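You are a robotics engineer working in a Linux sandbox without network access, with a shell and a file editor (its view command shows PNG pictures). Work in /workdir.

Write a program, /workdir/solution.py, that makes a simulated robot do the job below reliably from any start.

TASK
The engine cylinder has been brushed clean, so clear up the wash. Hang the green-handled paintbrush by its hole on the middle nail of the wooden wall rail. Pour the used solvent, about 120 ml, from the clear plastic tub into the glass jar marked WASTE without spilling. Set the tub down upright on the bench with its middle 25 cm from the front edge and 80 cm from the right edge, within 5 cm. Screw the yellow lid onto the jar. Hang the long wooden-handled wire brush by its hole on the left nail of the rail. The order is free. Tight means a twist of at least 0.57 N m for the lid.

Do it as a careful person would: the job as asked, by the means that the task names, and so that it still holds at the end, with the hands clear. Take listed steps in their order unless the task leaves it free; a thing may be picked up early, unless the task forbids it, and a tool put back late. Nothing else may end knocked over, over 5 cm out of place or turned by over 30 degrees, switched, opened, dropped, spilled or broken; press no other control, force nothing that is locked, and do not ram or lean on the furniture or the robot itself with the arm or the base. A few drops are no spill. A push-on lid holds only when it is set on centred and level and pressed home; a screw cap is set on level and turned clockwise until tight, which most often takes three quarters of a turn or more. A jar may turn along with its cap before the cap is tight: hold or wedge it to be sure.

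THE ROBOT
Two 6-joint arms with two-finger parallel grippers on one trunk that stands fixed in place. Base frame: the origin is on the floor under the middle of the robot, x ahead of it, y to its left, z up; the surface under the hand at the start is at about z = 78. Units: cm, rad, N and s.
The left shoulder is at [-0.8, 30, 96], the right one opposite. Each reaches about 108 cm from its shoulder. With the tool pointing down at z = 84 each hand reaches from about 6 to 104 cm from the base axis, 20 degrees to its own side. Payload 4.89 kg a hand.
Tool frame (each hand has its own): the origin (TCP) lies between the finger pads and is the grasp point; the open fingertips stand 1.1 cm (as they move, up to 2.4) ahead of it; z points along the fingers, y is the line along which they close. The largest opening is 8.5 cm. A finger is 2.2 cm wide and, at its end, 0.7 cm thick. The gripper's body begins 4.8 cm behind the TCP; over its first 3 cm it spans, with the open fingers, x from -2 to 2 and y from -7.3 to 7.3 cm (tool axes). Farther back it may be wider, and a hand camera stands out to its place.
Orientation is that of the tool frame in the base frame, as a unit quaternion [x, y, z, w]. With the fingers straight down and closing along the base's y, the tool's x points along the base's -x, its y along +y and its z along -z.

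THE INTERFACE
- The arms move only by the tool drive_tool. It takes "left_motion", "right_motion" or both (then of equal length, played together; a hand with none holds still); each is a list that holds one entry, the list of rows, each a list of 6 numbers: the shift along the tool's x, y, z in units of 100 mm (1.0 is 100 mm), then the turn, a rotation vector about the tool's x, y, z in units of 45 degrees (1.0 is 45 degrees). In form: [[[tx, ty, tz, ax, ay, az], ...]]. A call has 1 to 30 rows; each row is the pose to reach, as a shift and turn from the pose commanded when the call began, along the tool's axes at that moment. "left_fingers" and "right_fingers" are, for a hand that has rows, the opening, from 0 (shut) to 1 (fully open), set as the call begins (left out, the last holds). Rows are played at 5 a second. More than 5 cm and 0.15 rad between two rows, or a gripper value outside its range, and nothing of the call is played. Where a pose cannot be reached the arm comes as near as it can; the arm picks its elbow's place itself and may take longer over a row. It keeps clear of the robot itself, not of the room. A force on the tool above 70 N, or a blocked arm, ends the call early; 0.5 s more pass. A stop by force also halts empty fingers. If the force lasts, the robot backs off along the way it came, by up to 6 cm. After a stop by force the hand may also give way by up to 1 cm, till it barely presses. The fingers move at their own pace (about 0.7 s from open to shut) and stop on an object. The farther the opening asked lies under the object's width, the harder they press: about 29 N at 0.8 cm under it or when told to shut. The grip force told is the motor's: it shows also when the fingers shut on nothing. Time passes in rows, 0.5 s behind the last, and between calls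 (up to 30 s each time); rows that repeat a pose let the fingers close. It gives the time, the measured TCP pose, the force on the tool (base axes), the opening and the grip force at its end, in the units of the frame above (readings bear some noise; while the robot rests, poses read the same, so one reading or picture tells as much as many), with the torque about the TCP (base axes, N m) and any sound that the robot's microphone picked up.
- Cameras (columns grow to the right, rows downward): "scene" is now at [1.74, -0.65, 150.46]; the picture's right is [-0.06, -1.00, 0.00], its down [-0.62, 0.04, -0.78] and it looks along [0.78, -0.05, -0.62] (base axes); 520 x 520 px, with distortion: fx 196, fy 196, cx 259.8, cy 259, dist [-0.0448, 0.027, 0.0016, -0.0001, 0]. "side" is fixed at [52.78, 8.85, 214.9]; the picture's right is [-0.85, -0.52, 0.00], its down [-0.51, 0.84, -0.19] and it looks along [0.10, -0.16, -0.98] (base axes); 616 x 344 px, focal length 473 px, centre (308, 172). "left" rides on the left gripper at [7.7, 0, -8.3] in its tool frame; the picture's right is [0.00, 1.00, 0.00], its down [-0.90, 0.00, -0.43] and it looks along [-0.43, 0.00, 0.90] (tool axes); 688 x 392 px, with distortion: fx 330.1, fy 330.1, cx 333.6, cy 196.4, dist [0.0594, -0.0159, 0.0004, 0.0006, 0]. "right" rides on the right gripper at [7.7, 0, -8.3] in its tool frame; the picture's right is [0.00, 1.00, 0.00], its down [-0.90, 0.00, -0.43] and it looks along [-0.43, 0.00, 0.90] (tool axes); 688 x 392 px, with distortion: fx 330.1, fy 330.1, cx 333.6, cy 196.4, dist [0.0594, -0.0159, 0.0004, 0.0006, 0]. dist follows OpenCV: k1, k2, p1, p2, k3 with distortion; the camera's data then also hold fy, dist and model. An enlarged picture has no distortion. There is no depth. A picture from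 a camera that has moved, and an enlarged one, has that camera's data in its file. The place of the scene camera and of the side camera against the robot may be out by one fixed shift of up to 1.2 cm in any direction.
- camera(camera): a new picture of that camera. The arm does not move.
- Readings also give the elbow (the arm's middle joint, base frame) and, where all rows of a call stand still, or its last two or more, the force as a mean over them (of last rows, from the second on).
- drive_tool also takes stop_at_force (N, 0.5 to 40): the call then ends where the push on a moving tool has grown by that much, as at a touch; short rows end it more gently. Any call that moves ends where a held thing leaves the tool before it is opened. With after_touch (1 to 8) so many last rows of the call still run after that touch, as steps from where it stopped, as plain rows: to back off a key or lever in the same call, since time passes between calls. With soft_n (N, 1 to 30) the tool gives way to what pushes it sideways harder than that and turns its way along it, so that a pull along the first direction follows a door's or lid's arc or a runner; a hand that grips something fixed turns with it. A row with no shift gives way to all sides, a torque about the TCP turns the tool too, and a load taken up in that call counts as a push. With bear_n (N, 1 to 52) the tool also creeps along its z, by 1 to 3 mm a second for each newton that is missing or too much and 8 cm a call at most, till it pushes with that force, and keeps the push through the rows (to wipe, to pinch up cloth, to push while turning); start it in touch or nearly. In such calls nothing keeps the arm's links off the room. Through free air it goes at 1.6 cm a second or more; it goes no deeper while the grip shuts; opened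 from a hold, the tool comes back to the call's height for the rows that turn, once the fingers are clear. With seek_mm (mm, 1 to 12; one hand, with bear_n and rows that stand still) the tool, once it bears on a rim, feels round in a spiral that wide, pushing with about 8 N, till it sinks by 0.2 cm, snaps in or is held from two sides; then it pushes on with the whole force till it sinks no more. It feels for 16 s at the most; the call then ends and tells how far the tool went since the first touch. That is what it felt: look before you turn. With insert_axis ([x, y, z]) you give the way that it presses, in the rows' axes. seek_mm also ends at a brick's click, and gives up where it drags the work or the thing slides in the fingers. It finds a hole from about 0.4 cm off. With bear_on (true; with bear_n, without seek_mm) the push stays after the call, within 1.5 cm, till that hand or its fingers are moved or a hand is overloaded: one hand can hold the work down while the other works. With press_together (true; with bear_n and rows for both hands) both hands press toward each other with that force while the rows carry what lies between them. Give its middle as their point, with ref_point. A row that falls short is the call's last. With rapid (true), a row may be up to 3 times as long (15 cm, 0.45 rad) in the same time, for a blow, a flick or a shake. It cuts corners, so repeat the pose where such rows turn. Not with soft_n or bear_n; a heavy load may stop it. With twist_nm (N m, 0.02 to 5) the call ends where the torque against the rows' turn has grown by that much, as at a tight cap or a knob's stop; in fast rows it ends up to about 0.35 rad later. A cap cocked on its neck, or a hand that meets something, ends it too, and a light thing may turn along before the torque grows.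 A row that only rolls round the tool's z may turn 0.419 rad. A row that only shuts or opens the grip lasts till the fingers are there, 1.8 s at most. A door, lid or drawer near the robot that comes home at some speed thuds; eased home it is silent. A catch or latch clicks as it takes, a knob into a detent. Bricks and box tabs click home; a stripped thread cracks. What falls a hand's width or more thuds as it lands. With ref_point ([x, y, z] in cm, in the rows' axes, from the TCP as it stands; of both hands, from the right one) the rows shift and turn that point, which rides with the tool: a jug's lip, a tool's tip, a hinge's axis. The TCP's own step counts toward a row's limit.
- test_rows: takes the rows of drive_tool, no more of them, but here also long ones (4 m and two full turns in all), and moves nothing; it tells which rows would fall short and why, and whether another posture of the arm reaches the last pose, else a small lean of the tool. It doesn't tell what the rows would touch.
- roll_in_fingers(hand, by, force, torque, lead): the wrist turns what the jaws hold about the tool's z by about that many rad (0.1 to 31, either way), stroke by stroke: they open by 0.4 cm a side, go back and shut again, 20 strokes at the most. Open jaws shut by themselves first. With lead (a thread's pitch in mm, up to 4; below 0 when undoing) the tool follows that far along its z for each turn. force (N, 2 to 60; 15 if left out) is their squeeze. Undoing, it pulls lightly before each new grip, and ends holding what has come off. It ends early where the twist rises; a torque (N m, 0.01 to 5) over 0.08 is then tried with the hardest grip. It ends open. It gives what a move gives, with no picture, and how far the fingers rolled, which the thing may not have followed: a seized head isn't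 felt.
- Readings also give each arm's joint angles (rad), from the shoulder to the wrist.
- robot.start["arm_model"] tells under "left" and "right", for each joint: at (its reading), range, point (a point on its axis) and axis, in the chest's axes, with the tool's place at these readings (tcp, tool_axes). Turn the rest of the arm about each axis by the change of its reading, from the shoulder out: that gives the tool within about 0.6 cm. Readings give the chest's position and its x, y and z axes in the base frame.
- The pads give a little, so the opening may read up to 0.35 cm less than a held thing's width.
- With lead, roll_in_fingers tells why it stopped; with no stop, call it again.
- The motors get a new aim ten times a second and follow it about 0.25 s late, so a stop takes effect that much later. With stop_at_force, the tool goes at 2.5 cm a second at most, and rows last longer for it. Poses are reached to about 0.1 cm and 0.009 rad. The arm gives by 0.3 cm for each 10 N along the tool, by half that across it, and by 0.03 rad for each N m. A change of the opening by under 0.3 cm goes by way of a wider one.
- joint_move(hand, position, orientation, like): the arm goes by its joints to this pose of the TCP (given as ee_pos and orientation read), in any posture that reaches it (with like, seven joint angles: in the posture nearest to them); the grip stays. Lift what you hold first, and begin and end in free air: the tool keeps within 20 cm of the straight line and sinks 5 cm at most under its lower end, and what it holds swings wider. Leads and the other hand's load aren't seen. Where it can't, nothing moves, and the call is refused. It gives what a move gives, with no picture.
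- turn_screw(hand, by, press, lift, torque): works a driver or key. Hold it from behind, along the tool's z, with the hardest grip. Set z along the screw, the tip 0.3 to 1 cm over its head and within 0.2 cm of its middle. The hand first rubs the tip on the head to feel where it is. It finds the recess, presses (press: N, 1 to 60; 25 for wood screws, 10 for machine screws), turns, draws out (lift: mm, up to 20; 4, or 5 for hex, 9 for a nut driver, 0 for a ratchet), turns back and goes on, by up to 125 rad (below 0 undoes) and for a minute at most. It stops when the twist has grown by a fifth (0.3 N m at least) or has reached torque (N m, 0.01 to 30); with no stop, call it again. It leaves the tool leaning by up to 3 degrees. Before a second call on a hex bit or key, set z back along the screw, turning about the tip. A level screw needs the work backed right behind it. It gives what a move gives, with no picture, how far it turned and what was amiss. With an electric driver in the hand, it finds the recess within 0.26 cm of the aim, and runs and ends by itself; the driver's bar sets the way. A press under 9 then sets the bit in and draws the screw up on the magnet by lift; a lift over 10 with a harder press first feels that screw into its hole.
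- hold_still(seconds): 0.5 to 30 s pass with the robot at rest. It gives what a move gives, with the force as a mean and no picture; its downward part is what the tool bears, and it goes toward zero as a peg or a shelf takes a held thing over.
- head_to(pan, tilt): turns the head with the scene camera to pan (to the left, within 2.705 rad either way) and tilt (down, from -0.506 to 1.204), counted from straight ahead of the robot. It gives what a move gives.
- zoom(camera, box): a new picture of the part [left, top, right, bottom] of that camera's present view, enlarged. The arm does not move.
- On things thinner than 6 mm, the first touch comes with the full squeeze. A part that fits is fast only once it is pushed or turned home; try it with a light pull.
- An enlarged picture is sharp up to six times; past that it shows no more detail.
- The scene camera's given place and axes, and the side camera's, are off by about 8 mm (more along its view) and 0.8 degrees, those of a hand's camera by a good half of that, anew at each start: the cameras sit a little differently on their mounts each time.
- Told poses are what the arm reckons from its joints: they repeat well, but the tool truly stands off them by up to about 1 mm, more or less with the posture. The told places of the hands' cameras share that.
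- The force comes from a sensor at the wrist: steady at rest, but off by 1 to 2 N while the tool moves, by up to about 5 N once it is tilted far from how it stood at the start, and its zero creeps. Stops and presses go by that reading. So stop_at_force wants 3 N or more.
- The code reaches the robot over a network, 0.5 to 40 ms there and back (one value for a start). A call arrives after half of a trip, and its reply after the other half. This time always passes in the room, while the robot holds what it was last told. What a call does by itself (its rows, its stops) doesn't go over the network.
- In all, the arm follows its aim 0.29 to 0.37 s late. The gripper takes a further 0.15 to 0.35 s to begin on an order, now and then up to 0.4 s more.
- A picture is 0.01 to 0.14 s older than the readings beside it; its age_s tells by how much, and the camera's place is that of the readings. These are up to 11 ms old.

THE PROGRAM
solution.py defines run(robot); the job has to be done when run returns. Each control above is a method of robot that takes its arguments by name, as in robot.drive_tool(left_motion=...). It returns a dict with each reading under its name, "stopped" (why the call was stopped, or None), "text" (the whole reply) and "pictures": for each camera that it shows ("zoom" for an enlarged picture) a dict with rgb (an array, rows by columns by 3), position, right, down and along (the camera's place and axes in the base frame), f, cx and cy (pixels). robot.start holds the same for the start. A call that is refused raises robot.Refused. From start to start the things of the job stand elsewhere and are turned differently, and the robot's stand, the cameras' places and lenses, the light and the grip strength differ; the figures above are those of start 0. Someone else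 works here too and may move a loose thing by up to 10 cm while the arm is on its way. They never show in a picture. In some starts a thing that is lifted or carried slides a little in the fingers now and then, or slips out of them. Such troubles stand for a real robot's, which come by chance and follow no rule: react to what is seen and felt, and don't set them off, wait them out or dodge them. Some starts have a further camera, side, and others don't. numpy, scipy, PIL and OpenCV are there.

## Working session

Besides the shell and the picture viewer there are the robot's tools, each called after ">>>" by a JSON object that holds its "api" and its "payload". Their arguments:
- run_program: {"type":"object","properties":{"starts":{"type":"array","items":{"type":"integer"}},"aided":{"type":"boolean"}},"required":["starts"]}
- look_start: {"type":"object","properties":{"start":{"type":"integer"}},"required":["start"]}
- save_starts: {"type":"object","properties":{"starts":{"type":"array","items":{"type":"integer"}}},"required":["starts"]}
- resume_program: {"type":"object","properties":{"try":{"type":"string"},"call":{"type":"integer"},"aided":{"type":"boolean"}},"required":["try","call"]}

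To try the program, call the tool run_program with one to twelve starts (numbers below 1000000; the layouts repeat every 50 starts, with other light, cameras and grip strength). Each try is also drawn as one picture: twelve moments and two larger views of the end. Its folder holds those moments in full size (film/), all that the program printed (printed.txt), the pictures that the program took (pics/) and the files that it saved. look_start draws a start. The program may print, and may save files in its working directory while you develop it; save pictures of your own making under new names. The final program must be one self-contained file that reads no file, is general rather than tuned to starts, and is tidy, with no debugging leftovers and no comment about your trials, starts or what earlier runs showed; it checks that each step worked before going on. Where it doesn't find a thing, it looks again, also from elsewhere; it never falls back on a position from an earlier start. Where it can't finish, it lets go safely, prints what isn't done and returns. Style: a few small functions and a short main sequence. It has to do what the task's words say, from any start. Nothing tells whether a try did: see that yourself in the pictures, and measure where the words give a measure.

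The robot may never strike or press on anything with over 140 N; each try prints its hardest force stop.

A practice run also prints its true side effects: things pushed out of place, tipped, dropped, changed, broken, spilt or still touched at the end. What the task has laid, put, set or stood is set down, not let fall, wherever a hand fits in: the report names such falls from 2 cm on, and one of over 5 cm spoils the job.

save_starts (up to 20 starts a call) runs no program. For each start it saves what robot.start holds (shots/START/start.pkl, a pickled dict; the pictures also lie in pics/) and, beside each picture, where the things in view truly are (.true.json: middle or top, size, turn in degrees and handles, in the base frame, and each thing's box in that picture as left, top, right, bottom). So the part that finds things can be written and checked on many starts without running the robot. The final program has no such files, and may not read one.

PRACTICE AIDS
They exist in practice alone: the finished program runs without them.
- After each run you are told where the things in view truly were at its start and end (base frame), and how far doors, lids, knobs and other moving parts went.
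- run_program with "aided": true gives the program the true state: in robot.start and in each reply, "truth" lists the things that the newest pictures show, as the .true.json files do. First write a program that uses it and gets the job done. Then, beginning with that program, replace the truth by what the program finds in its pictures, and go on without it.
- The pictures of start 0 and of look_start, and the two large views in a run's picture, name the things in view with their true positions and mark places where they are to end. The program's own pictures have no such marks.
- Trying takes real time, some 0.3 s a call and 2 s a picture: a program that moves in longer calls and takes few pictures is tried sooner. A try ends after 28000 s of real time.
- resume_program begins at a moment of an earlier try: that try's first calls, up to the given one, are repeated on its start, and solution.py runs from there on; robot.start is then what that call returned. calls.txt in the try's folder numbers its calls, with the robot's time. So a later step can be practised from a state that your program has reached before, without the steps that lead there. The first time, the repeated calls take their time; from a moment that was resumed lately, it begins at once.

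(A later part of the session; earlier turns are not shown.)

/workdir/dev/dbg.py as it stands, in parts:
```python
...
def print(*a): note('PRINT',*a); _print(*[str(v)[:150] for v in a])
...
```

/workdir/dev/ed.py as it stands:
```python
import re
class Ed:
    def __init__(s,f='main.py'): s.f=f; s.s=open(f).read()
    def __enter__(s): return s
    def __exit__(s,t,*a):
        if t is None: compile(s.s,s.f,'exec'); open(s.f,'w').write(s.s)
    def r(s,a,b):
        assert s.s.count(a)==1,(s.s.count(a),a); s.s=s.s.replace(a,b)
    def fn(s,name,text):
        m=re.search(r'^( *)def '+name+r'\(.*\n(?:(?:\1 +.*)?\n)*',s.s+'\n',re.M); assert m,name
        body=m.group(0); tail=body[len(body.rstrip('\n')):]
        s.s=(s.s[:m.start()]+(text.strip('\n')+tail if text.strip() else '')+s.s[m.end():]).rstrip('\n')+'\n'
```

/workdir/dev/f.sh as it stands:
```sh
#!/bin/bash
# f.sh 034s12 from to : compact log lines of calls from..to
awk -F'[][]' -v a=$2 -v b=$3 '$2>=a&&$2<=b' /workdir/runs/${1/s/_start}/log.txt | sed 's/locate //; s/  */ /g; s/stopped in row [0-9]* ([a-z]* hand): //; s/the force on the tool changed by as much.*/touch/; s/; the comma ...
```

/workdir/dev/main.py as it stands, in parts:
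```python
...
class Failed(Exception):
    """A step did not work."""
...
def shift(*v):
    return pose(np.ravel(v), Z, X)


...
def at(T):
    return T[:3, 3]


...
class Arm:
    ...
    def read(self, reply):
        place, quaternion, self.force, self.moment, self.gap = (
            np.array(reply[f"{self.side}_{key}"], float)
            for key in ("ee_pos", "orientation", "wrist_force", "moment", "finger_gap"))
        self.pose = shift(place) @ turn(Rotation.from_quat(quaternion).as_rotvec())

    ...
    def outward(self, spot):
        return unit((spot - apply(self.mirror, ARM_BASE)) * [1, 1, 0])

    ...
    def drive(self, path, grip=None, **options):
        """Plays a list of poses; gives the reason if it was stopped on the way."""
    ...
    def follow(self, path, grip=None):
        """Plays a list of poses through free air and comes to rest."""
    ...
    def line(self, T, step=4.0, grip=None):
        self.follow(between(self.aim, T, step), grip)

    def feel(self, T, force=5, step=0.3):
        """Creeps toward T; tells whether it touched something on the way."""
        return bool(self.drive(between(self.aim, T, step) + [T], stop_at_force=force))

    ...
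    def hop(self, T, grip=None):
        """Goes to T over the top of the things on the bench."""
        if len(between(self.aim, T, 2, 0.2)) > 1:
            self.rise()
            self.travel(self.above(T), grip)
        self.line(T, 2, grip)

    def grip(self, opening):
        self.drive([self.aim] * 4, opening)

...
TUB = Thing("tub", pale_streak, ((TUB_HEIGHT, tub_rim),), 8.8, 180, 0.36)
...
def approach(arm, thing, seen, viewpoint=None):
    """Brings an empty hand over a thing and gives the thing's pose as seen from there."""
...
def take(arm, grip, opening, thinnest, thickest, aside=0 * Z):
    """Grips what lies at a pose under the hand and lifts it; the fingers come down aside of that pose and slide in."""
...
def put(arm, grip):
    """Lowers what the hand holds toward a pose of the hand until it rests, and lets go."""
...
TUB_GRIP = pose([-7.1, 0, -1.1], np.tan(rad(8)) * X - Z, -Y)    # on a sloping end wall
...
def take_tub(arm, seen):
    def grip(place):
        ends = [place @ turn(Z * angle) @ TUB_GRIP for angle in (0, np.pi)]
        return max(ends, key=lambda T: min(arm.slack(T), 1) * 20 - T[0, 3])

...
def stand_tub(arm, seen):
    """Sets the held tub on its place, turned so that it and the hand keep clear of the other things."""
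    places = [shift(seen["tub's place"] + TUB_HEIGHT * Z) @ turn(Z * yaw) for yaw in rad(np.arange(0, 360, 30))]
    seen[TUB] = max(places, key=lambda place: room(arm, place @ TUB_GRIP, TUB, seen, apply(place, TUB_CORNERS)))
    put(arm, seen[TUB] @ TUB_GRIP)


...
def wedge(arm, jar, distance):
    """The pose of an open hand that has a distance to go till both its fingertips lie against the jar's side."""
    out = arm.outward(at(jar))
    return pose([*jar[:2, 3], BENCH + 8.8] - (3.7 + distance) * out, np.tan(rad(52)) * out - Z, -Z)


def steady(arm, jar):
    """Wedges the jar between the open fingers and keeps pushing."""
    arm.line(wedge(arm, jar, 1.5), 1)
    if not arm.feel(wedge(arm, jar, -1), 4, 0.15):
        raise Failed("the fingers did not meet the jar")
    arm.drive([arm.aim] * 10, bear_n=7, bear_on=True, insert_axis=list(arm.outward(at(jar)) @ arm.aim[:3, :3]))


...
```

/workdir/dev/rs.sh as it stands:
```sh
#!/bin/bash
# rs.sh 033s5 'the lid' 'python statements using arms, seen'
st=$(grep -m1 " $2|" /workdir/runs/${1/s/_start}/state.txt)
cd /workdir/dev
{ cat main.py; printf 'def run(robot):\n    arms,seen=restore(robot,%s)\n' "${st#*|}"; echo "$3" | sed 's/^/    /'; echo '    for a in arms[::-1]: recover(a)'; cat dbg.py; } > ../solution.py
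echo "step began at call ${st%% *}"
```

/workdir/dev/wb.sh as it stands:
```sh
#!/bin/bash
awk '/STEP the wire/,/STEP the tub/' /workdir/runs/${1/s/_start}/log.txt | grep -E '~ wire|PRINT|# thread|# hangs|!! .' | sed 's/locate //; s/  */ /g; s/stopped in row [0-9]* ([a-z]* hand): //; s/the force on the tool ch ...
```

View /workdir/runs/063_start226/film.png

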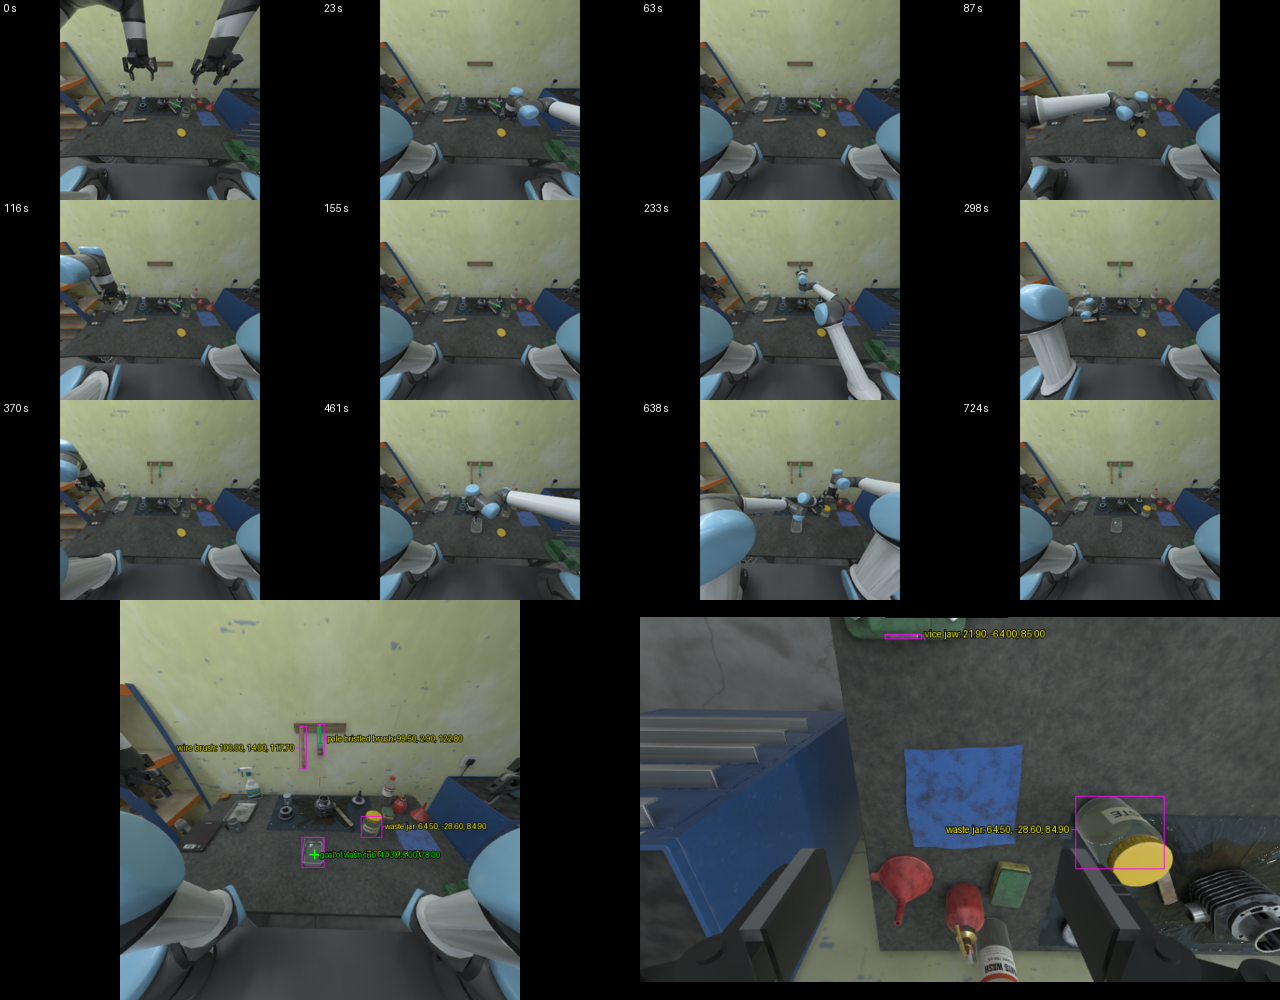

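```bash
cd /workdir/dev; grep '# tighten' ../runs/063_start{222,231,224,228}/log.txt; awk -F'[][]' '$2>=268&&$2<=345' ../runs/063_start222/log.txt | sed 's/  */ /g; s/,//g; s/ t [0-9.]*//' | cut -c1-100
```

```text
../runs/063_start222/log.txt:[292] # tighten 4.84 [0.1  0.11 0.24 0.37 0.46 0.49 0.51 0.52 0.56 0.56 0.55 0.52 0.56 0.56]
../runs/063_start222/log.txt:[344] # tighten 0.32 [0.2  0.1  0.51 0.65 0.59 0.5  0.66 0.59 0.6 ]
../runs/063_start231/log.txt:[276] # tighten 4.76 [0.11 0.1  0.09 0.09 0.37 0.45 0.51 0.58 0.69 0.72 0.71 0.7  0.46 0.45]
../runs/063_start224/log.txt:[300] # tighten 5.04 [0.52 0.57 0.57 0.61 0.68 0.63 0.65 0.65 0.74 0.7  0.69 0.7  0.65 0.71]
../runs/063_start228/log.txt:[313] # tighten 4.88 [0.11 0.34 0.42 0.52 0.53 0.65 0.64 0.65 0.71 0.69 0.51 0.66 0.53 0.74]
[268] . r 1 [67.38 -4.38 92.47] F [1.3 -1.6 32.8] Mz 0.03 gap 8.80 16.60
[269] . r 4 [67.22 -4.44 91.45] F [-3.0 -2.5 25.1] Mz 0.03 gap 8.80 5.10
[270] . r 4 [67.22 -4.45 90.47] F [-1.3 -2.2 21.2] Mz 0.01 gap 8.80 0.10
[271] . r 4 [67.18 -4.46 89.96] F [-1.9 -2.7 25.3] Mz 0.05 gap 8.80 0.10
[272] . r 4 [67.22 -4.44 89.5] F [-0.3 -0.2 28.5] Mz 0.04 gap 8.80 0.00
[273] . r 4 [67.23 -4.43 89.49] F [-2.7 -4.2 43.9] Mz 0.04 gap 8.80 0.00
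[274] . r 2 [67.24 -4.44 89.48] F [-4.2 -2.2 51.3] Mz 0.02 gap 8.80 0.10
[275] . r 1 [67.23 -4.44 89.48] F [-1.5 -2.0 52.7] Mz 0.04 gap 8.80 0.00
[276] . r 1 [67.24 -4.44 89.48] F [-2.6 -2.7 57.0] Mz 0.03 gap 8.80 0.00
[277] . r 2 [67.24 -4.43 89.48] F [-1.9 -2.6 56.2] Mz 0.36 gap 8.80 0.00
[278] . r 2 [67.23 -4.42 89.48] F [-2.0 -2.9 56.6] Mz 0.45 gap 8.80 0.20
[279] . r 2 [67.24 -4.42 89.48] F [-1.5 -2.7 56.1] Mz 0.48 gap 8.80 0.10
[280] . r 2 [67.25 -4.45 89.48] F [-2.1 -3.5 56.5] Mz 0.50 gap 8.80 0.00
[281] . r 2 [67.26 -4.52 89.49] F [-1.8 -4.1 56.0] Mz 0.51 gap 8.80 0.10
[282] . r 2 [67.27 -4.53 89.49] F [-2.1 -6.3 56.8] Mz 0.55 gap 8.80 0.00
[283] . r 2 [67.28 -4.55 89.49] F [-2.4 -5.9 56.5] Mz 0.55 gap 8.80 0.10
[284] . r 2 [67.28 -4.56 89.49] F [-2.4 -7.0 57.0] Mz 0.54 gap 8.80 0.10
[285] . r 1 [67.29 -4.57 89.49] F [-2.8 -6.7 57.0] Mz 0.43 gap 8.80 0.00
[286] . r 1 [67.26 -4.58 89.48] F [0.9 -3.4 59.0] Mz 0.35 gap 8.80 0.00
[287] . r 2 [67.25 -4.63 89.5] F [0.9 -4.9 58.0] Mz 0.51 gap 8.80 0.20
[288] . r 2 [67.23 -4.68 89.5] F [-0.2 -6.3 58.7] Mz 0.55 gap 8.80 0.10
[289] . r 2 [67.22 -4.73 89.49] F [-0.4 -7.8 59.0] Mz 0.55 gap 8.80 0.20
[290] . r 30 [67.29 -4.38 93.84] F [0.7 -0.3 -0.6] Mz 0.02 gap 7.04 0.00 !! stopped in row 27 (right
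[291] . r 7 [67.35 -4.37 95.97] F [0.7 -0.4 -0.1] Mz 0.00 gap 5.57 0.00
[292] . r 4 [67.35 -4.37 95.97] F [0.7 -0.7 0.1] Mz 0.00 gap 8.51 0.00
[292] # tighten 4.84 [0.1 0.11 0.24 0.37 0.46 0.49 0.51 0.52 0.56 0.56 0.55 0.52 0.56 0.56]
[293] . r 7 [67.32 -4.34 104.08] F [0.3 -0.6 -0.3] Mz 0.00 gap 8.51 0.10
[294] . r 26 [64.49 -5.38 112.07] F [0.9 -0.5 -0.1] Mz 0.00 gap 8.51 0.00
[295] . r 3 [64.49 -5.37 112.07] F [0.7 -0.5 0.3] Mz -0.01 gap 8.51 0.00
[296] locate lid on the jar 13 c 0.85 ok [67.36 -4.62 92.4 ] err 
[297] . r 30 [67.34 -4.57 104.45] F [0.4 -0.4 -0.7] Mz 0.02 gap 8.51 0.10
[298] . r 2 [67.34 -4.57 104.44] F [0.0 -0.6 -0.3] Mz 0.03 gap 8.51 0.00
[299] . r 3 [67.34 -4.57 104.44] F [-0.1 -0.9 -0.3] Mz 0.01 gap 8.51 0.10
[300] . l 29 [58.12 2.44 103.8] F [-3.1 0.1 -3.9] Mz 0.22 gap 8.51 0.10
[301] . l 11 [58.0 2.53 86.76] F [-2.5 0.5 -3.2] Mz 0.15 gap 8.51 0.10
[302] . r 5 [67.34 -4.58 104.13] F [1.0 -0.7 0.3] Mz 0.03 gap 5.52 0.10
[303] . r 7 [67.32 -4.58 95.95] F [0.4 -0.1 0.5] Mz 0.02 gap 5.52 0.00
[304] . r 18 [67.4 -4.58 94.14] F [0.1 -0.6 1.0] Mz 0.02 gap 5.52 0.10 !! stopped in row 17 (right h
[305] . r 4 [67.41 -4.53 94.07] F [-0.6 -0.9 13.9] Mz 0.00 gap 5.68 3.40
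[306] . r 4 [67.4 -4.57 94.02] F [0.2 -1.0 25.4] Mz 0.01 gap 5.76 8.50
[307] . r 4 [67.4 -4.59 93.99] F [-2.0 -1.2 37.8] Mz 0.00 gap 5.89 13.70
[308] . r 3 [67.41 -4.57 93.98] F [-4.6 -1.8 48.9] Mz -0.01 gap 5.89 18.40
[309] . r 2 [67.42 -4.56 93.83] F [-5.2 -2.4 52.2] Mz -0.01 gap 6.27 22.30
[310] . r 1 [67.41 -4.58 93.8] F [-3.2 -3.2 54.0] Mz 0.02 gap 6.32 23.50
[311] . r 1 [67.39 -4.59 93.75] F [-3.0 -2.9 54.1] Mz 0.03 gap 6.48 24.60
[312] . r 1 [67.44 -4.61 92.57] F [0.7 -1.2 33.1] Mz 0.03 gap 8.80 17.40
[313] . r 4 [67.44 -4.63 92.52] F [-1.7 -2.5 46.3] Mz 0.01 gap 8.80 17.70
[314] . r 2 [67.4 -4.65 92.48] F [-0.4 -2.4 51.5] Mz 0.02 gap 8.80 17.90
[315] . r 2 [67.4 -4.66 92.47] F [-1.4 -2.6 55.6] Mz 0.04 gap 8.80 17.30
[316] . r 1 [67.4 -4.66 92.46] F [-2.1 -2.6 57.6] Mz 0.02 gap 8.80 17.30
[317] . l 9 [63.13 -1.41 86.69] F [-3.0 1.3 -3.5] Mz 0.09 gap 8.51 0.10
[318] . l 19 [64.4 -2.17 86.71] F [-3.1 1.4 -4.5] Mz 0.19 gap 8.51 0.40 !! stopped in row 12 (left h
[319] . l 10 [64.6 -2.31 86.71] F [-4.1 3.3 -3.7] Mz 0.32 gap 8.51 0.30
[320] . r 2 [67.64 -4.62 93.43] F [0.7 -0.2 21.7] Mz 0.12 gap 6.24 11.80
[321] . r 4 [67.65 -4.65 92.58] F [2.8 -0.5 16.7] Mz 0.04 gap 7.28 9.80
[322] . r 4 [67.63 -4.72 91.46] F [2.6 -1.7 8.9] Mz 0.04 gap 8.51 3.90
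[323] . r 4 [67.62 -4.74 91.12] F [-0.2 -3.5 18.1] Mz 0.02 gap 8.80 3.00
[324] . r 4 [67.65 -4.84 90.56] F [0.8 -4.0 19.5] Mz 0.04 gap 8.80 0.10
[325] . r 4 [67.63 -4.87 90.16] F [-2.0 -4.4 25.5] Mz 0.05 gap 8.80 0.10
[326] . r 4 [67.66 -4.86 89.51] F [-1.6 -4.0 28.0] Mz 0.06 gap 8.80 0.10
[327] . r 4 [67.68 -4.87 89.49] F [-4.3 -5.3 42.3] Mz 0.06 gap 8.80 0.10
[328] . r 3 [67.73 -4.87 89.49] F [-4.8 -6.0 49.8] Mz 0.05 gap 8.80 0.00
[329] . r 2 [67.73 -4.88 89.48] F [-3.4 -3.4 53.1] Mz 0.05 gap 8.80 0.10
[330] . r 1 [67.72 -4.88 89.48] F [-0.8 -3.4 57.0] Mz 0.05 gap 8.80 0.10
[331] . r 2 [67.74 -4.9 89.48] F [-0.2 -4.9 56.0] Mz 0.53 gap 8.80 0.10
[332] . r 1 [67.75 -4.9 89.48] F [-1.2 -4.0 58.4] Mz 0.43 gap 8.80 0.00
[333] . r 2 [67.77 -4.92 89.48] F [-1.0 -3.6 58.4] Mz 0.67 gap 8.80 0.00
[334] . r 2 [67.82 -4.96 89.49] F [0.2 -4.4 58.6] Mz 0.61 gap 8.80 0.00
[335] . r 2 [67.86 -5.0 89.49] F [2.5 -6.4 58.0] Mz 0.52 gap 8.80 0.00
[336] . r 2 [67.86 -5.05 89.49] F [2.4 -6.9 57.7] Mz 0.68 gap 8.80 0.10
[337] . r 1 [67.86 -5.06 89.49] F [2.6 -6.6 58.5] Mz 0.52 gap 8.80 0.10
[338] . r 2 [67.88 -5.1 89.49] F [3.4 -7.1 58.1] Mz 0.61 gap 8.80 0.00
[339] . r 1 [67.88 -5.1 89.48] F [2.2 -7.1 60.2] Mz 0.51 gap 8.80 0.10
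[340] . r 1 [67.87 -5.09 89.48] F [2.5 -4.0 59.8] Mz 0.44 gap 8.80 0.00
[341] . r 2 [67.89 -5.13 89.48] F [3.1 -4.1 59.6] Mz 0.62 gap 8.80 0.10
[342] . l 20 [60.1 0.75 86.85] F [-3.5 0.3 -4.1] Mz 0.22 gap 8.51 0.10
[343] . r 25 [67.16 -4.63 93.97] F [1.3 0.0 3.0] Mz -0.01 gap 5.63 0.10
[344] . r 4 [67.13 -4.61 93.82] F [0.9 0.3 0.0] Mz 0.00 gap 8.51 0.10
[344] # tighten 0.32 [0.2 0.1 0.51 0.65 0.59 0.5 0.66 0.59 0.6 ]
[345] . l 11 [60.13 0.67 104.11] F [-3.2 0.6 -4.0] Mz 0.17 gap 8.51 0.10
```

```bash
cd /workdir/runs; python3 - <<'E'
import glob,re
out=[]
for f in sorted(glob.glob('0[4-6]*_start*/log.txt')):
    s=open(f).read()
    if 'STEP the lid' not in s or 'STEP looking' not in s: continue
    g=[float(m) for m in re.findall(r'\. r .* gap 8\.[234]\d (\d\d\.\d+)',s)]
    g2=[float(m) for m in re.findall(r'\. r .* gap 1\.[0-5]\d (\d\d\.\d+)',s)]
    lid=s[s.index('STEP the lid'):]
    pr=[(float(a),float(b),float(c)) for a,b,c in re.findall(r'\. r .* F \[.*, (\d\d\.\d)\] Mz \S+ gap (\S+) (\S+)',lid) if float(a)>54]
    tw=[max(map(float,m.split())) for m in re.findall(r'# tighten \S+ \[(.*)\]',lid)]
    import numpy as np
    out.append((round(np.median(g2),1) if g2 else 0,f[:12].replace('_start','s'),max(p[1] for p in pr) if pr else 0,max(p[2] for p in pr) if pr else 0,tw))
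out.sort()
for o in out[:14]+out[-3:]: print(o)
print(len(out),np.percentile([o[0] for o in out],[0,10,25,50,75,100]))
print(sorted(max(o[4]) for o in out if o[4])[:15], sum(len(o[4])>1 for o in out))
E
grep -A22 -m1 '# tighten' 063_start226/log.txt >/dev/null; awk -F'[][]' '$2>=290&&$2<=316' 063_start226/log.txt | sed 's/  */ /g; s/,//g; s/ t [0-9.]*//' | cut -c1-260
```

```text
(np.float64(19.7), '045s171', 8.82, 9.0, [0.8])
(np.float64(19.8), '048s175', 8.81, 9.5, [0.83])
(np.float64(19.8), '048s183', 8.8, 10.3, [0.72])
(np.float64(20.7), '042s151', 8.79, 11.4, [0.82])
(np.float64(20.8), '042s152', 8.8, 10.9, [0.87])
(np.float64(20.8), '043s151', 8.79, 8.4, [0.88])
(np.float64(20.8), '043s152', 8.8, 11.2, [0.47, 0.81])
(np.float64(20.8), '060s205', 8.8, 9.2, [0.74])
(np.float64(20.8), '061s216', 8.81, 9.4, [0.63, 0.64])
(np.float64(21.6), '041s99/', 8.79, 12.4, [0.84])
(np.float64(21.6), '043s99/', 8.79, 12.4, [0.76])
(np.float64(21.8), '052s188', 8.82, 6.8, [0.83])
(np.float64(21.8), '063s229', 8.81, 10.3, [0.78])
(np.float64(22.6), '061s215', 8.8, 9.8, [0.79])
(np.float64(43.7), '045s166', 6.05, 23.8, [0.83])
(np.float64(43.7), '052s192', 6.15, 27.6, [0.74])
(np.float64(43.8), '042s159', 6.05, 24.7, [0.8])
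98 [19.7 21.6 25.8 31.8 36.8 43.8]
[0.64, 0.66, 0.7, 0.71, 0.71, 0.72, 0.72, 0.72, 0.72, 0.72, 0.73, 0.73, 0.73, 0.74, 0.74] 15
[290] . r 19 [64.03 -28.1 94.19] F [0.3 0.4 1.9] Mz 0.01 gap 5.52 0.10 !! stopped in row 17 (right hand): the force on the tool changed by as much as was asked; the commanded pose now lies on the row's line as far along as the tool got
[291] . r 4 [64.02 -28.11 94.1] F [-2.3 -0.3 16.0] Mz 0.01 gap 5.63 4.40
[292] . r 4 [64.03 -28.1 94.06] F [-4.2 0.1 29.3] Mz 0.01 gap 5.73 9.50
[293] . r 4 [64.04 -28.07 94.01] F [-7.1 -0.1 43.8] Mz 0.00 gap 5.91 15.90
[294] . r 2 [64.02 -28.1 93.97] F [-5.7 -1.3 50.2] Mz 0.01 gap 6.05 19.30
[295] . r 2 [64.02 -28.1 93.94] F [-5.5 -1.2 54.0] Mz 0.01 gap 6.12 22.40
[296] . r 1 [63.99 -28.14 93.93] F [-4.9 -2.2 56.5] Mz 0.02 gap 6.16 23.20
[297] . l 9 [60.66 -24.15 86.77] F [3.4 2.3 -2.2] Mz -0.36 gap 8.51 0.00
[298] . l 18 [61.69 -25.21 86.66] F [4.4 1.9 -2.3] Mz -0.34 gap 8.51 0.10 !! stopped in row 12 (left hand): the force on the tool changed by as much as was asked; the commanded pose now lies on the row's line as far along as the tool got
[299] . l 10 [61.93 -25.48 86.72] F [0.3 8.7 -3.4] Mz -0.46 gap 8.56 0.10
[300] . r 2 [64.19 -28.33 94.18] F [3.6 -3.5 8.6] Mz 0.19 gap 5.52 2.30
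[301] . r 4 [64.22 -28.35 94.1] F [-1.8 -2.3 21.5] Mz 0.19 gap 5.63 6.70
[302] . r 4 [64.19 -28.4 94.04] F [-2.1 -3.8 34.2] Mz 0.20 gap 5.80 12.20
[303] . r 4 [64.21 -28.39 93.96] F [-4.8 -4.2 47.4] Mz 0.19 gap 6.00 18.40
[304] . r 2 [64.21 -28.4 93.92] F [-6.2 -4.4 54.0] Mz 0.22 gap 6.12 22.10
[305] . r 1 [64.23 -28.41 93.92] F [-6.5 -5.0 56.3] Mz 0.23 gap 6.16 23.90
[306] . r 1 [64.17 -28.49 93.89] F [-5.8 -4.3 58.7] Mz 0.26 gap 6.21 25.30
[307] . r 1 [64.17 -28.49 93.89] F [-6.0 -4.0 58.6] Mz 0.29 gap 6.21 25.40
[308] . r 1 [64.1 -28.58 93.92] F [-4.5 -3.9 58.1] Mz 0.28 gap 6.16 24.10
[309] . r 2 [64.14 -28.53 93.92] F [-4.0 -4.1 57.8] Mz 0.71 gap 6.21 24.80
[310] . r 2 [64.12 -28.54 93.92] F [-4.7 -4.5 57.3] Mz 0.80 gap 6.21 24.30
[311] . l 21 [58.17 -21.26 86.93] F [4.1 1.6 -2.3] Mz -0.38 gap 8.51 0.10
[312] . r 9 [63.93 -28.16 94.24] F [2.5 -3.6 11.2] Mz 0.04 gap 5.57 3.30
[313] . r 4 [63.91 -28.2 94.26] F [0.4 0.0 -0.3] Mz 0.00 gap 8.51 0.10
[313] # tighten 0.12 [0.2 0.17 0.69 0.78]
[314] . l 11 [58.28 -21.17 104.14] F [3.8 1.6 -2.8] Mz -0.36 gap 8.51 0.00
[315] . l 30 [43.18 54.12 121.19] F [0.0 -0.9 -0.3] Mz 0.00 gap 8.51 0.10
[316] . l 8 [42.35 58.07 122.05] F [-0.4 -0.7 -0.2] Mz 0.00 gap 8.51 0.10
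[316] STEP the tub
```

```bash
cd /workdir/dev; python3 - <<'E'
from ed import Ed
with Ed() as e:
    e.r("    arm.hop(start, 5.5)\n","    arm.hop(start, 4)\n")
    e.r("""        steady(helper, lid)
""","""        steady(helper, lid)
        arm.follow([arm.aim])
""")
    e.r('''    """Lowers what the hand holds toward a pose of the hand until it rests, and lets go."""''',
        '''    """Lowers what the hand holds toward a pose of the hand until it rests, and lets go."""''')
    e.r("""    arm.feel(shift(-3.5 * Z) @ grip, 4, 0.15)
""","""    if arm.gap < 0.12:
        raise Failed("it slipped out of the fingers")
    arm.feel(shift(-3.5 * Z) @ grip, 4, 0.15)
""")
    e.r("""    put(arm, seen[TUB] @ TUB_GRIP)
""","""    seen["set down"] = False
    put(arm, seen[TUB] @ TUB_GRIP)
    seen["set down"] = True
""")
    e.fn("check_tub",'''
def check_tub(arms, seen):
    """Makes sure that the tub was set down by hand and stands on its place, and sets it there again if not."""
    arm = arms[0]
    if not seen.get("set down") or norm((at(approach(arm, TUB, seen)) - seen["tub's place"])[:2]) > 3:
        take_tub(arm, seen)
        stand_tub(arm, seen)
        raise Failed("it had to be set down anew")
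''')
E
./f.sh 063s222 205 228 110; ./rs.sh 063s222 'the tub' "attempt('the lid',close_jar,arms,seen)"
```

```text
[205] lid 13 c 0.88 ok [ 41.88 -25.06 79.4 ] err 
[206] # upside_down 0.98
[207] . r 8 [39.35 -25.38 86.45] F [0.6 -0.1 0.2] gap 8.51 0.10
[208] . r 17 [39.36 -25.37 79.41] F [0.4 -0.3 0.9] gap 8.51 0.20
[209] . r 12 [40.79 -25.28 79.38] F [0.2 -0.3 0.1] gap 8.51 0.00
[210] . r 4 [40.79 -25.26 79.4] F [-0.1 -0.1 0.3] gap 8.45 27.40
[211] . r 9 [40.8 -25.23 82.4] F [0.6 -0.3 -0.6] gap 8.45 27.70
[212] . r 13 [40.76 -25.25 104.02] F [0.3 -0.3 0.5] gap 8.45 27.50
[213] . r 20 [72.0 -2.64 103.97] F [0.3 -1.0 -0.3] gap 8.45 27.80
[214] . r 3 [72.02 -2.65 103.43] F [0.8 -0.6 0.1] gap 8.45 27.90
[215] jar 13 c 0.79 ok [67.44 -4.25 90.4 ] err 
[216] # set_lid -0.15 
[217] . r 10 [66.31 -4.75 94.58] F [0.4 -0.8 0.3] gap 8.45 27.40
[218] . r 28 [66.32 -4.75 92.34] F [0.3 -0.9 0.3] gap 8.45 27.30 !! touch
[219] . r 4 [66.33 -4.75 92.35] F [0.0 -0.9 -0.3] gap 8.51 0.10
[220] . r 10 [63.64 -5.73 92.33] F [0.2 -0.2 -0.5] gap 8.51 0.00
[221] . r 4 [63.64 -5.73 92.33] F [0.8 -0.4 -0.1] gap 8.51 0.10
[222] . r 17 [63.69 -5.75 97.32] F [0.8 -0.1 0.5] gap 8.51 0.10
[223] . r 6 [63.68 -5.78 103.96] F [0.3 -0.4 -0.4] gap 8.51 0.00
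[224] . r 8 [64.65 -5.36 111.96] F [0.5 -0.9 -0.2] gap 8.51 0.00
[225] . r 3 [64.65 -5.36 111.96] F [0.3 -0.7 -0.3] gap 8.51 0.10
[226] lid on the jar 13 c 0.81 ok [67.36 -4.37 92.4 ] err 
[227] . r 30 [67.2 -4.38 104.23] F [0.5 -1.1 -0.4] gap 5.52 0.10
[228] . r 7 [67.34 -4.38 103.95] F [0.7 -0.4 -0.4] gap 5.52 0.10
step began at call 346
```

```bash
cd /workdir/dev; python3 - <<'E'
from ed import Ed
with Ed() as e:
    e.r("""    seen["set down"] = False
    put(""","""    put(""")
    e.r("""    approach(arm, TUB, seen)
    take(arm, grip(""","""    seen["set down"] = False
    approach(arm, TUB, seen)
    take(arm, grip(""")
E
./rs.sh 063s222 'the tub' "attempt('the lid',close_jar,arms,seen)"
```

```text
step began at call 346
```

>>> {"api": "resume_program", "payload": {"try": "063_start222", "call": 223}}

```text
start 222: the program ran to its end; ended at 739 s after 123 calls; force stops 0; side effects: none; picture: runs/064_start222/film.png
truly, at the start (base frame, cm): pale bristled brush middle [79.3, -22.4, 84.1], turned 54.0 degrees; middle nail top [99.5, -2.0, 130.4], turned -90.0 degrees; wash tub middle [84.7, -22.8, 80.7], turned -144.0 degrees; waste jar middle [67.5, -4.2, 84.9], turned 47.0 degrees; wash bench top [62.2, 0.0, 78.0], turned -90.0 degrees; wire brush middle [57.0, 34.3, 80.0], turned -28.0 degrees; left nail top [99.5, 9.0, 130.4], turned -90.0 degrees
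truly, at the end (base frame, cm): pale bristled brush middle [99.5, -2.1, 122.8], turned -171.0 degrees; middle nail top [99.5, -2.0, 130.4], turned -90.0 degrees; wash tub middle [46.6, 0.3, 80.7], turned -180.0 degrees; waste jar middle [67.9, -4.7, 84.9], turned -3.0 degrees; wash bench top [62.2, 0.0, 78.0], turned -90.0 degrees; wire brush middle [100.0, 9.1, 117.7], turned 176.0 degrees; left nail top [99.5, 9.0, 130.4], turned -90.0 degrees; vice jaw middle [21.9, -69.0, 85.0], slid to 0.0 (shut 0.0, open 8.0); parts scale tare button middle [49.9, 64.5, 79.9], slid to -0.0 (shut 0.0, open 0.2)
truly, parts that move: parts scale tare button slides from 0 (shut) to 2 (open) mm: -0 at the start, -0 to -0 on the way, -0 at the end; vice jaw slides from 0 (shut) to 80 (open) mm: 0 at the start, 0 to 0 on the way, 0 at the end
```

```bash
cd /workdir/runs; d=$(ls -d 06*_start222 | tail -1); tail -n +40 $d/log.txt | sed 's/  */ /g; s/,//g; s/ t [0-9.]*//' | cut -c1-100
```

```text
[42] . r 2 [67.51 -4.25 94.32] F [-1.4 -0.3 28.6] Mz 0.10 gap 4.24 6.70
[43] . r 2 [67.51 -4.26 94.31] F [-1.2 0.9 29.0] Mz 0.10 gap 4.24 6.20
[44] . r 2 [67.53 -4.3 94.3] F [-1.2 -1.0 28.9] Mz 0.26 gap 4.24 6.70
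[45] . r 4 [67.54 -4.32 94.24] F [-1.2 -1.7 40.2] Mz 0.03 gap 4.35 10.20
[46] . r 3 [67.55 -4.31 94.19] F [-3.0 -2.6 49.7] Mz 0.03 gap 4.51 14.70
[47] . r 2 [67.54 -4.29 94.15] F [-3.7 -2.6 54.0] Mz 0.04 gap 4.61 17.60
[48] . r 1 [67.51 -4.31 94.14] F [-4.5 -3.0 55.3] Mz 0.03 gap 4.64 17.50
[49] . r 1 [67.48 -4.31 94.16] F [-2.6 -2.0 55.0] Mz 0.04 gap 4.64 17.00
[50] . r 1 [67.45 -4.32 94.15] F [-2.0 -1.2 57.0] Mz 0.03 gap 4.64 18.20
[51] . r 2 [67.46 -4.31 94.14] F [-2.3 -1.9 57.0] Mz 0.30 gap 4.72 18.30
[52] . r 2 [67.47 -4.27 94.21] F [-1.3 -1.3 57.7] Mz 0.27 gap 4.40 17.80
[53] . r 2 [67.49 -4.27 94.16] F [-1.9 -0.8 57.2] Mz 0.25 gap 4.61 17.80
[54] . r 2 [67.54 -4.22 94.21] F [-1.5 1.6 57.7] Mz 0.26 gap 4.40 18.80
[55] . r 2 [67.58 -4.21 94.16] F [-0.1 1.6 57.2] Mz 0.15 gap 4.56 16.30
[56] . r 2 [67.57 -4.22 94.13] F [0.3 1.9 54.8] Mz 0.37 gap 4.64 16.50
[57] . r 1 [67.6 -4.21 94.17] F [-0.4 0.8 59.4] Mz 0.29 gap 4.48 19.60
[58] . r 2 [67.62 -4.2 94.16] F [0.2 -0.3 58.1] Mz 0.28 gap 4.51 18.50
[59] . r 2 [67.66 -4.2 94.12] F [0.9 2.6 56.8] Mz 0.41 gap 4.64 17.10
[60] . r 2 [67.64 -4.21 94.13] F [1.4 -0.5 56.4] Mz 0.41 gap 4.61 17.20
[61] . r 2 [67.66 -4.21 94.13] F [2.3 1.7 56.8] Mz 0.43 gap 4.64 16.20
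[62] . r 2 [67.64 -4.2 94.13] F [2.1 0.0 56.8] Mz 0.40 gap 4.61 16.30
[63] . r 2 [67.63 -4.2 94.12] F [2.1 0.2 56.9] Mz 0.42 gap 4.64 16.80
[64] . r 2 [67.64 -4.2 94.13] F [1.4 0.0 56.6] Mz 0.43 gap 4.61 16.10
[65] . r 17 [67.42 -4.38 94.46] F [0.2 0.0 0.1] Mz 0.01 gap 3.92 0.00 !! stopped in row 14 (right ha
[66] . r 5 [67.36 -4.36 95.9] F [0.8 -0.7 -0.3] Mz 0.00 gap 4.03 0.00
[67] . r 4 [67.36 -4.36 95.89] F [0.5 -0.6 -0.7] Mz 0.00 gap 8.51 0.00
[67] # tighten 4.92 [0.26 0.3 0.27 0.25 0.26 0.15 0.37 0.28 0.41 0.41 0.43 0.4 0.42 0.43]
[68] . r 7 [67.39 -4.39 103.93] F [0.3 -0.3 0.0] Mz -0.01 gap 8.51 0.10
[69] . r 27 [64.62 -5.46 111.99] F [1.0 0.1 -0.3] Mz 0.02 gap 8.51 0.10
[70] . r 3 [64.62 -5.46 111.98] F [0.6 -0.4 0.1] Mz 0.01 gap 8.51 0.10
[71] locate lid on the jar 13 c 0.86 ok [67.3 -4.49 92.4 ] err 
[72] . r 30 [67.25 -4.51 104.4] F [0.9 -0.2 -0.1] Mz 0.01 gap 8.51 0.00
[73] . r 2 [67.25 -4.51 104.41] F [1.0 -0.5 0.2] Mz 0.00 gap 8.51 0.10
[74] . r 3 [67.25 -4.51 104.41] F [0.9 -0.3 -0.3] Mz 0.01 gap 8.51 0.10
[75] . l 29 [58.05 2.62 104.01] F [-4.0 0.9 -3.6] Mz 0.20 gap 8.51 0.10
[76] . l 11 [58.04 2.6 86.83] F [-2.7 0.5 -3.5] Mz 0.16 gap 8.51 0.10
[77] . r 5 [67.25 -4.52 103.99] F [0.2 -0.5 0.1] Mz 0.01 gap 4.00 0.00
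[78] . r 7 [67.28 -4.52 95.88] F [1.0 -0.8 -0.5] Mz 0.02 gap 4.00 0.10
[79] . r 18 [67.26 -4.51 94.4] F [0.7 -0.9 0.7] Mz 0.01 gap 4.00 0.20 !! stopped in row 14 (right ha
[80] . r 4 [67.28 -4.48 94.35] F [-1.2 -0.7 13.2] Mz 0.01 gap 4.08 2.40
[81] . r 4 [67.28 -4.46 94.32] F [-0.7 -1.7 24.7] Mz 0.01 gap 4.19 5.30
[82] . r 4 [67.28 -4.47 94.3] F [-3.4 -3.0 39.3] Mz 0.01 gap 4.24 8.90
[83] . r 3 [67.29 -4.48 94.25] F [-3.6 -2.9 48.8] Mz 0.00 gap 4.35 12.80
[84] . r 2 [67.26 -4.53 94.23] F [-2.1 -3.4 51.5] Mz 0.02 gap 4.45 15.10
[85] . r 1 [67.27 -4.52 94.22] F [-2.4 -2.6 53.9] Mz 0.01 gap 4.48 16.10
[86] . r 1 [67.27 -4.52 94.21] F [-2.6 -3.8 55.8] Mz 0.04 gap 4.51 16.30
[87] . l 9 [63.22 -1.3 86.88] F [-3.5 0.6 -3.9] Mz 0.19 gap 8.51 0.10
[88] . l 18 [64.37 -2.03 86.73] F [-3.3 1.9 -4.0] Mz 0.15 gap 8.51 0.80 !! stopped in row 12 (left h
[89] . l 10 [64.58 -2.17 86.77] F [-3.1 3.7 -4.1] Mz 0.26 gap 8.51 0.80
[90] . r 3 [67.45 -4.6 94.4] F [0.3 -2.8 6.3] Mz -0.05 gap 4.03 1.50
[91] . r 4 [67.46 -4.59 94.35] F [2.0 -3.5 17.2] Mz -0.07 gap 4.13 3.40
[92] . r 4 [67.49 -4.62 94.29] F [-0.6 -5.1 32.2] Mz 0.06 gap 4.29 7.40
[93] . r 4 [67.5 -4.64 94.26] F [-3.2 -3.8 43.4] Mz -0.01 gap 4.35 11.30
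[94] . r 2 [67.48 -4.69 94.26] F [-2.2 -5.0 50.3] Mz -0.02 gap 4.48 14.70
[95] . r 2 [67.47 -4.71 94.24] F [-2.8 -5.3 52.3] Mz 0.00 gap 4.51 15.80
[96] . r 1 [67.48 -4.72 94.22] F [-2.5 -5.7 56.2] Mz 0.00 gap 4.61 17.20
[97] . r 2 [67.48 -4.77 94.2] F [-2.0 -5.8 56.8] Mz 0.31 gap 4.64 18.20
[98] . r 2 [67.49 -4.76 94.19] F [-2.5 -6.0 56.4] Mz 0.35 gap 4.64 18.20
[99] . r 2 [67.52 -4.73 94.2] F [-2.4 -5.7 57.0] Mz 0.46 gap 4.64 18.30
[100] . r 2 [67.53 -4.75 94.19] F [-1.8 -6.1 56.1] Mz 0.47 gap 4.61 17.50
[101] . r 2 [67.52 -4.76 94.19] F [-2.1 -9.2 56.7] Mz 0.51 gap 4.64 18.20
[102] . r 1 [67.52 -4.77 94.19] F [-2.1 -5.5 56.4] Mz 0.51 gap 4.64 17.60
[103] . r 2 [67.5 -4.79 94.18] F [-1.8 -5.4 56.8] Mz 0.55 gap 4.64 17.20
[104] . r 2 [67.49 -4.82 94.18] F [-0.5 -6.6 56.2] Mz 0.58 gap 4.64 17.80
[105] . r 2 [67.53 -4.8 94.18] F [-2.0 -5.7 55.9] Mz 0.59 gap 4.64 17.90
[106] . r 2 [67.51 -4.82 94.18] F [-0.3 -6.4 56.5] Mz 0.64 gap 4.64 17.60
[107] . r 2 [67.52 -4.82 94.18] F [-0.8 -6.7 56.7] Mz 0.67 gap 4.64 18.00
[108] . r 2 [67.53 -4.81 94.17] F [-0.8 -7.3 56.3] Mz 0.71 gap 4.64 18.00
[109] . r 2 [67.51 -4.81 94.16] F [-1.6 -6.7 56.1] Mz 0.72 gap 4.64 18.10
[110] . r 2 [67.51 -4.79 94.15] F [-1.1 -7.1 55.6] Mz 0.68 gap 4.64 17.90
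[111] . r 2 [67.52 -4.64 94.13] F [-1.8 -4.4 56.1] Mz 0.51 gap 4.61 17.70
[112] . r 2 [67.49 -4.6 94.1] F [-0.9 -1.4 53.0] Mz 0.53 gap 4.61 17.70
[113] . r 1 [67.49 -4.6 94.08] F [-0.9 -2.4 56.7] Mz 0.49 gap 4.67 19.20
[114] . r 2 [67.56 -4.54 94.05] F [-1.7 -0.4 56.8] Mz 0.58 gap 4.77 20.20
[115] . l 20 [60.34 0.67 86.92] F [-2.4 0.5 -4.2] Mz 0.13 gap 8.51 0.00
[116] . r 15 [67.23 -4.53 94.55] F [1.3 -1.1 -0.5] Mz 0.01 gap 4.03 0.10 !! stopped in row 14 (right
[117] . r 5 [67.31 -4.44 95.9] F [0.6 -0.3 -0.7] Mz -0.01 gap 4.03 0.00
[118] . r 4 [67.31 -4.44 95.9] F [0.9 0.1 -0.6] Mz -0.01 gap 8.51 0.00
[118] # tighten 0.64 [0.44 0.45 0.49 0.53 0.56 0.57 0.62 0.65 0.69 0.7 0.66 0.49 0.51 0.56]
[119] . l 11 [60.29 0.64 104.13] F [-2.9 0.3 -4.0] Mz 0.18 gap 8.51 0.10
[120] . l 30 [41.91 58.01 121.95] F [0.6 -0.1 0.0] Mz 0.01 gap 8.51 0.10
[121] . l 5 [41.91 58.01 121.95] F [-0.1 -0.1 -0.3] Mz 0.01 gap 8.51 0.00
[122] . r 7 [67.26 -4.54 104.02] F [0.1 -1.1 -0.6] Mz 0.00 gap 8.48 0.10
[123] . r 29 [41.83 -58.17 121.56] F [1.4 0.4 -0.7] Mz 0.00 gap 8.48 0.00
[123] cpu 1.02
```

```bash
cd /workdir/dev; python3 - <<'E'
from ed import Ed
with Ed() as e:
    e.r("    arm.hop(start, 4)\n","    arm.hop(start, 5.5)\n")
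    e.fn("steady",'''
def steady(arm, jar):
    """Wedges the jar between the open fingers and keeps pushing."""
    arm.line(wedge(arm, jar, 1.5), 1)
    out = arm.outward(at(jar))
    push = 11 - np.clip(arm.force @ out, -6, 6)
    if not arm.feel(wedge(arm, jar, -1), 4, 0.15):
        raise Failed("the fingers did not meet the jar")
    arm.drive([arm.aim] * 10, bear_n=float(push), bear_on=True, insert_axis=list(out @ arm.aim[:3, :3]))
''')
with Ed('dbg.py') as e:
    e.r("*(['!!']+extra if extra else []))","*(['!!']+extra if extra else []),*[('other',r[o+'_ee_pos'],r[o+'_wrist_force']) for o in ('left','right') if o!=side and r[o+'_ee_pos'][2]<97])")
E
./rs.sh 063s222 'the tub' "attempt('the lid',close_jar,arms,seen)"
```

```text
step began at call 346
```

>>> {"api": "resume_program", "payload": {"try": "063_start222", "call": 223}}

```text
start 222: the program ran to its end; ended at 755 s after 133 calls; force stops 0; side effects: none; picture: runs/065_start222/film.png
truly, at the start (base frame, cm): pale bristled brush middle [79.3, -22.4, 84.1], turned 54.0 degrees; middle nail top [99.5, -2.0, 130.4], turned -90.0 degrees; wash tub middle [84.7, -22.8, 80.7], turned -144.0 degrees; waste jar middle [67.5, -4.2, 84.9], turned 47.0 degrees; wash bench top [62.2, 0.0, 78.0], turned -90.0 degrees; wire brush middle [57.0, 34.3, 80.0], turned -28.0 degrees; left nail top [99.5, 9.0, 130.4], turned -90.0 degrees
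truly, at the end (base frame, cm): pale bristled brush middle [99.5, -2.1, 122.8], turned -171.0 degrees; middle nail top [99.5, -2.0, 130.4], turned -90.0 degrees; wash tub middle [46.6, 0.3, 80.7], turned -180.0 degrees; waste jar middle [68.4, -5.5, 84.9], turned 22.0 degrees; wash bench top [62.2, 0.0, 78.0], turned -90.0 degrees; wire brush middle [100.0, 9.1, 117.7], turned 176.0 degrees; left nail top [99.5, 9.0, 130.4], turned -90.0 degrees; parts scale tare button middle [49.9, 64.5, 79.9], slid to -0.0 (shut 0.0, open 0.2); vice jaw middle [21.9, -69.0, 85.0], slid to 0.0 (shut 0.0, open 8.0)
truly, parts that move: parts scale tare button slides from 0 (shut) to 2 (open) mm: -0 at the start, -0 to -0 on the way, -0 at the end; vice jaw slides from 0 (shut) to 80 (open) mm: 0 at the start, 0 to 0 on the way, 0 at the end
```

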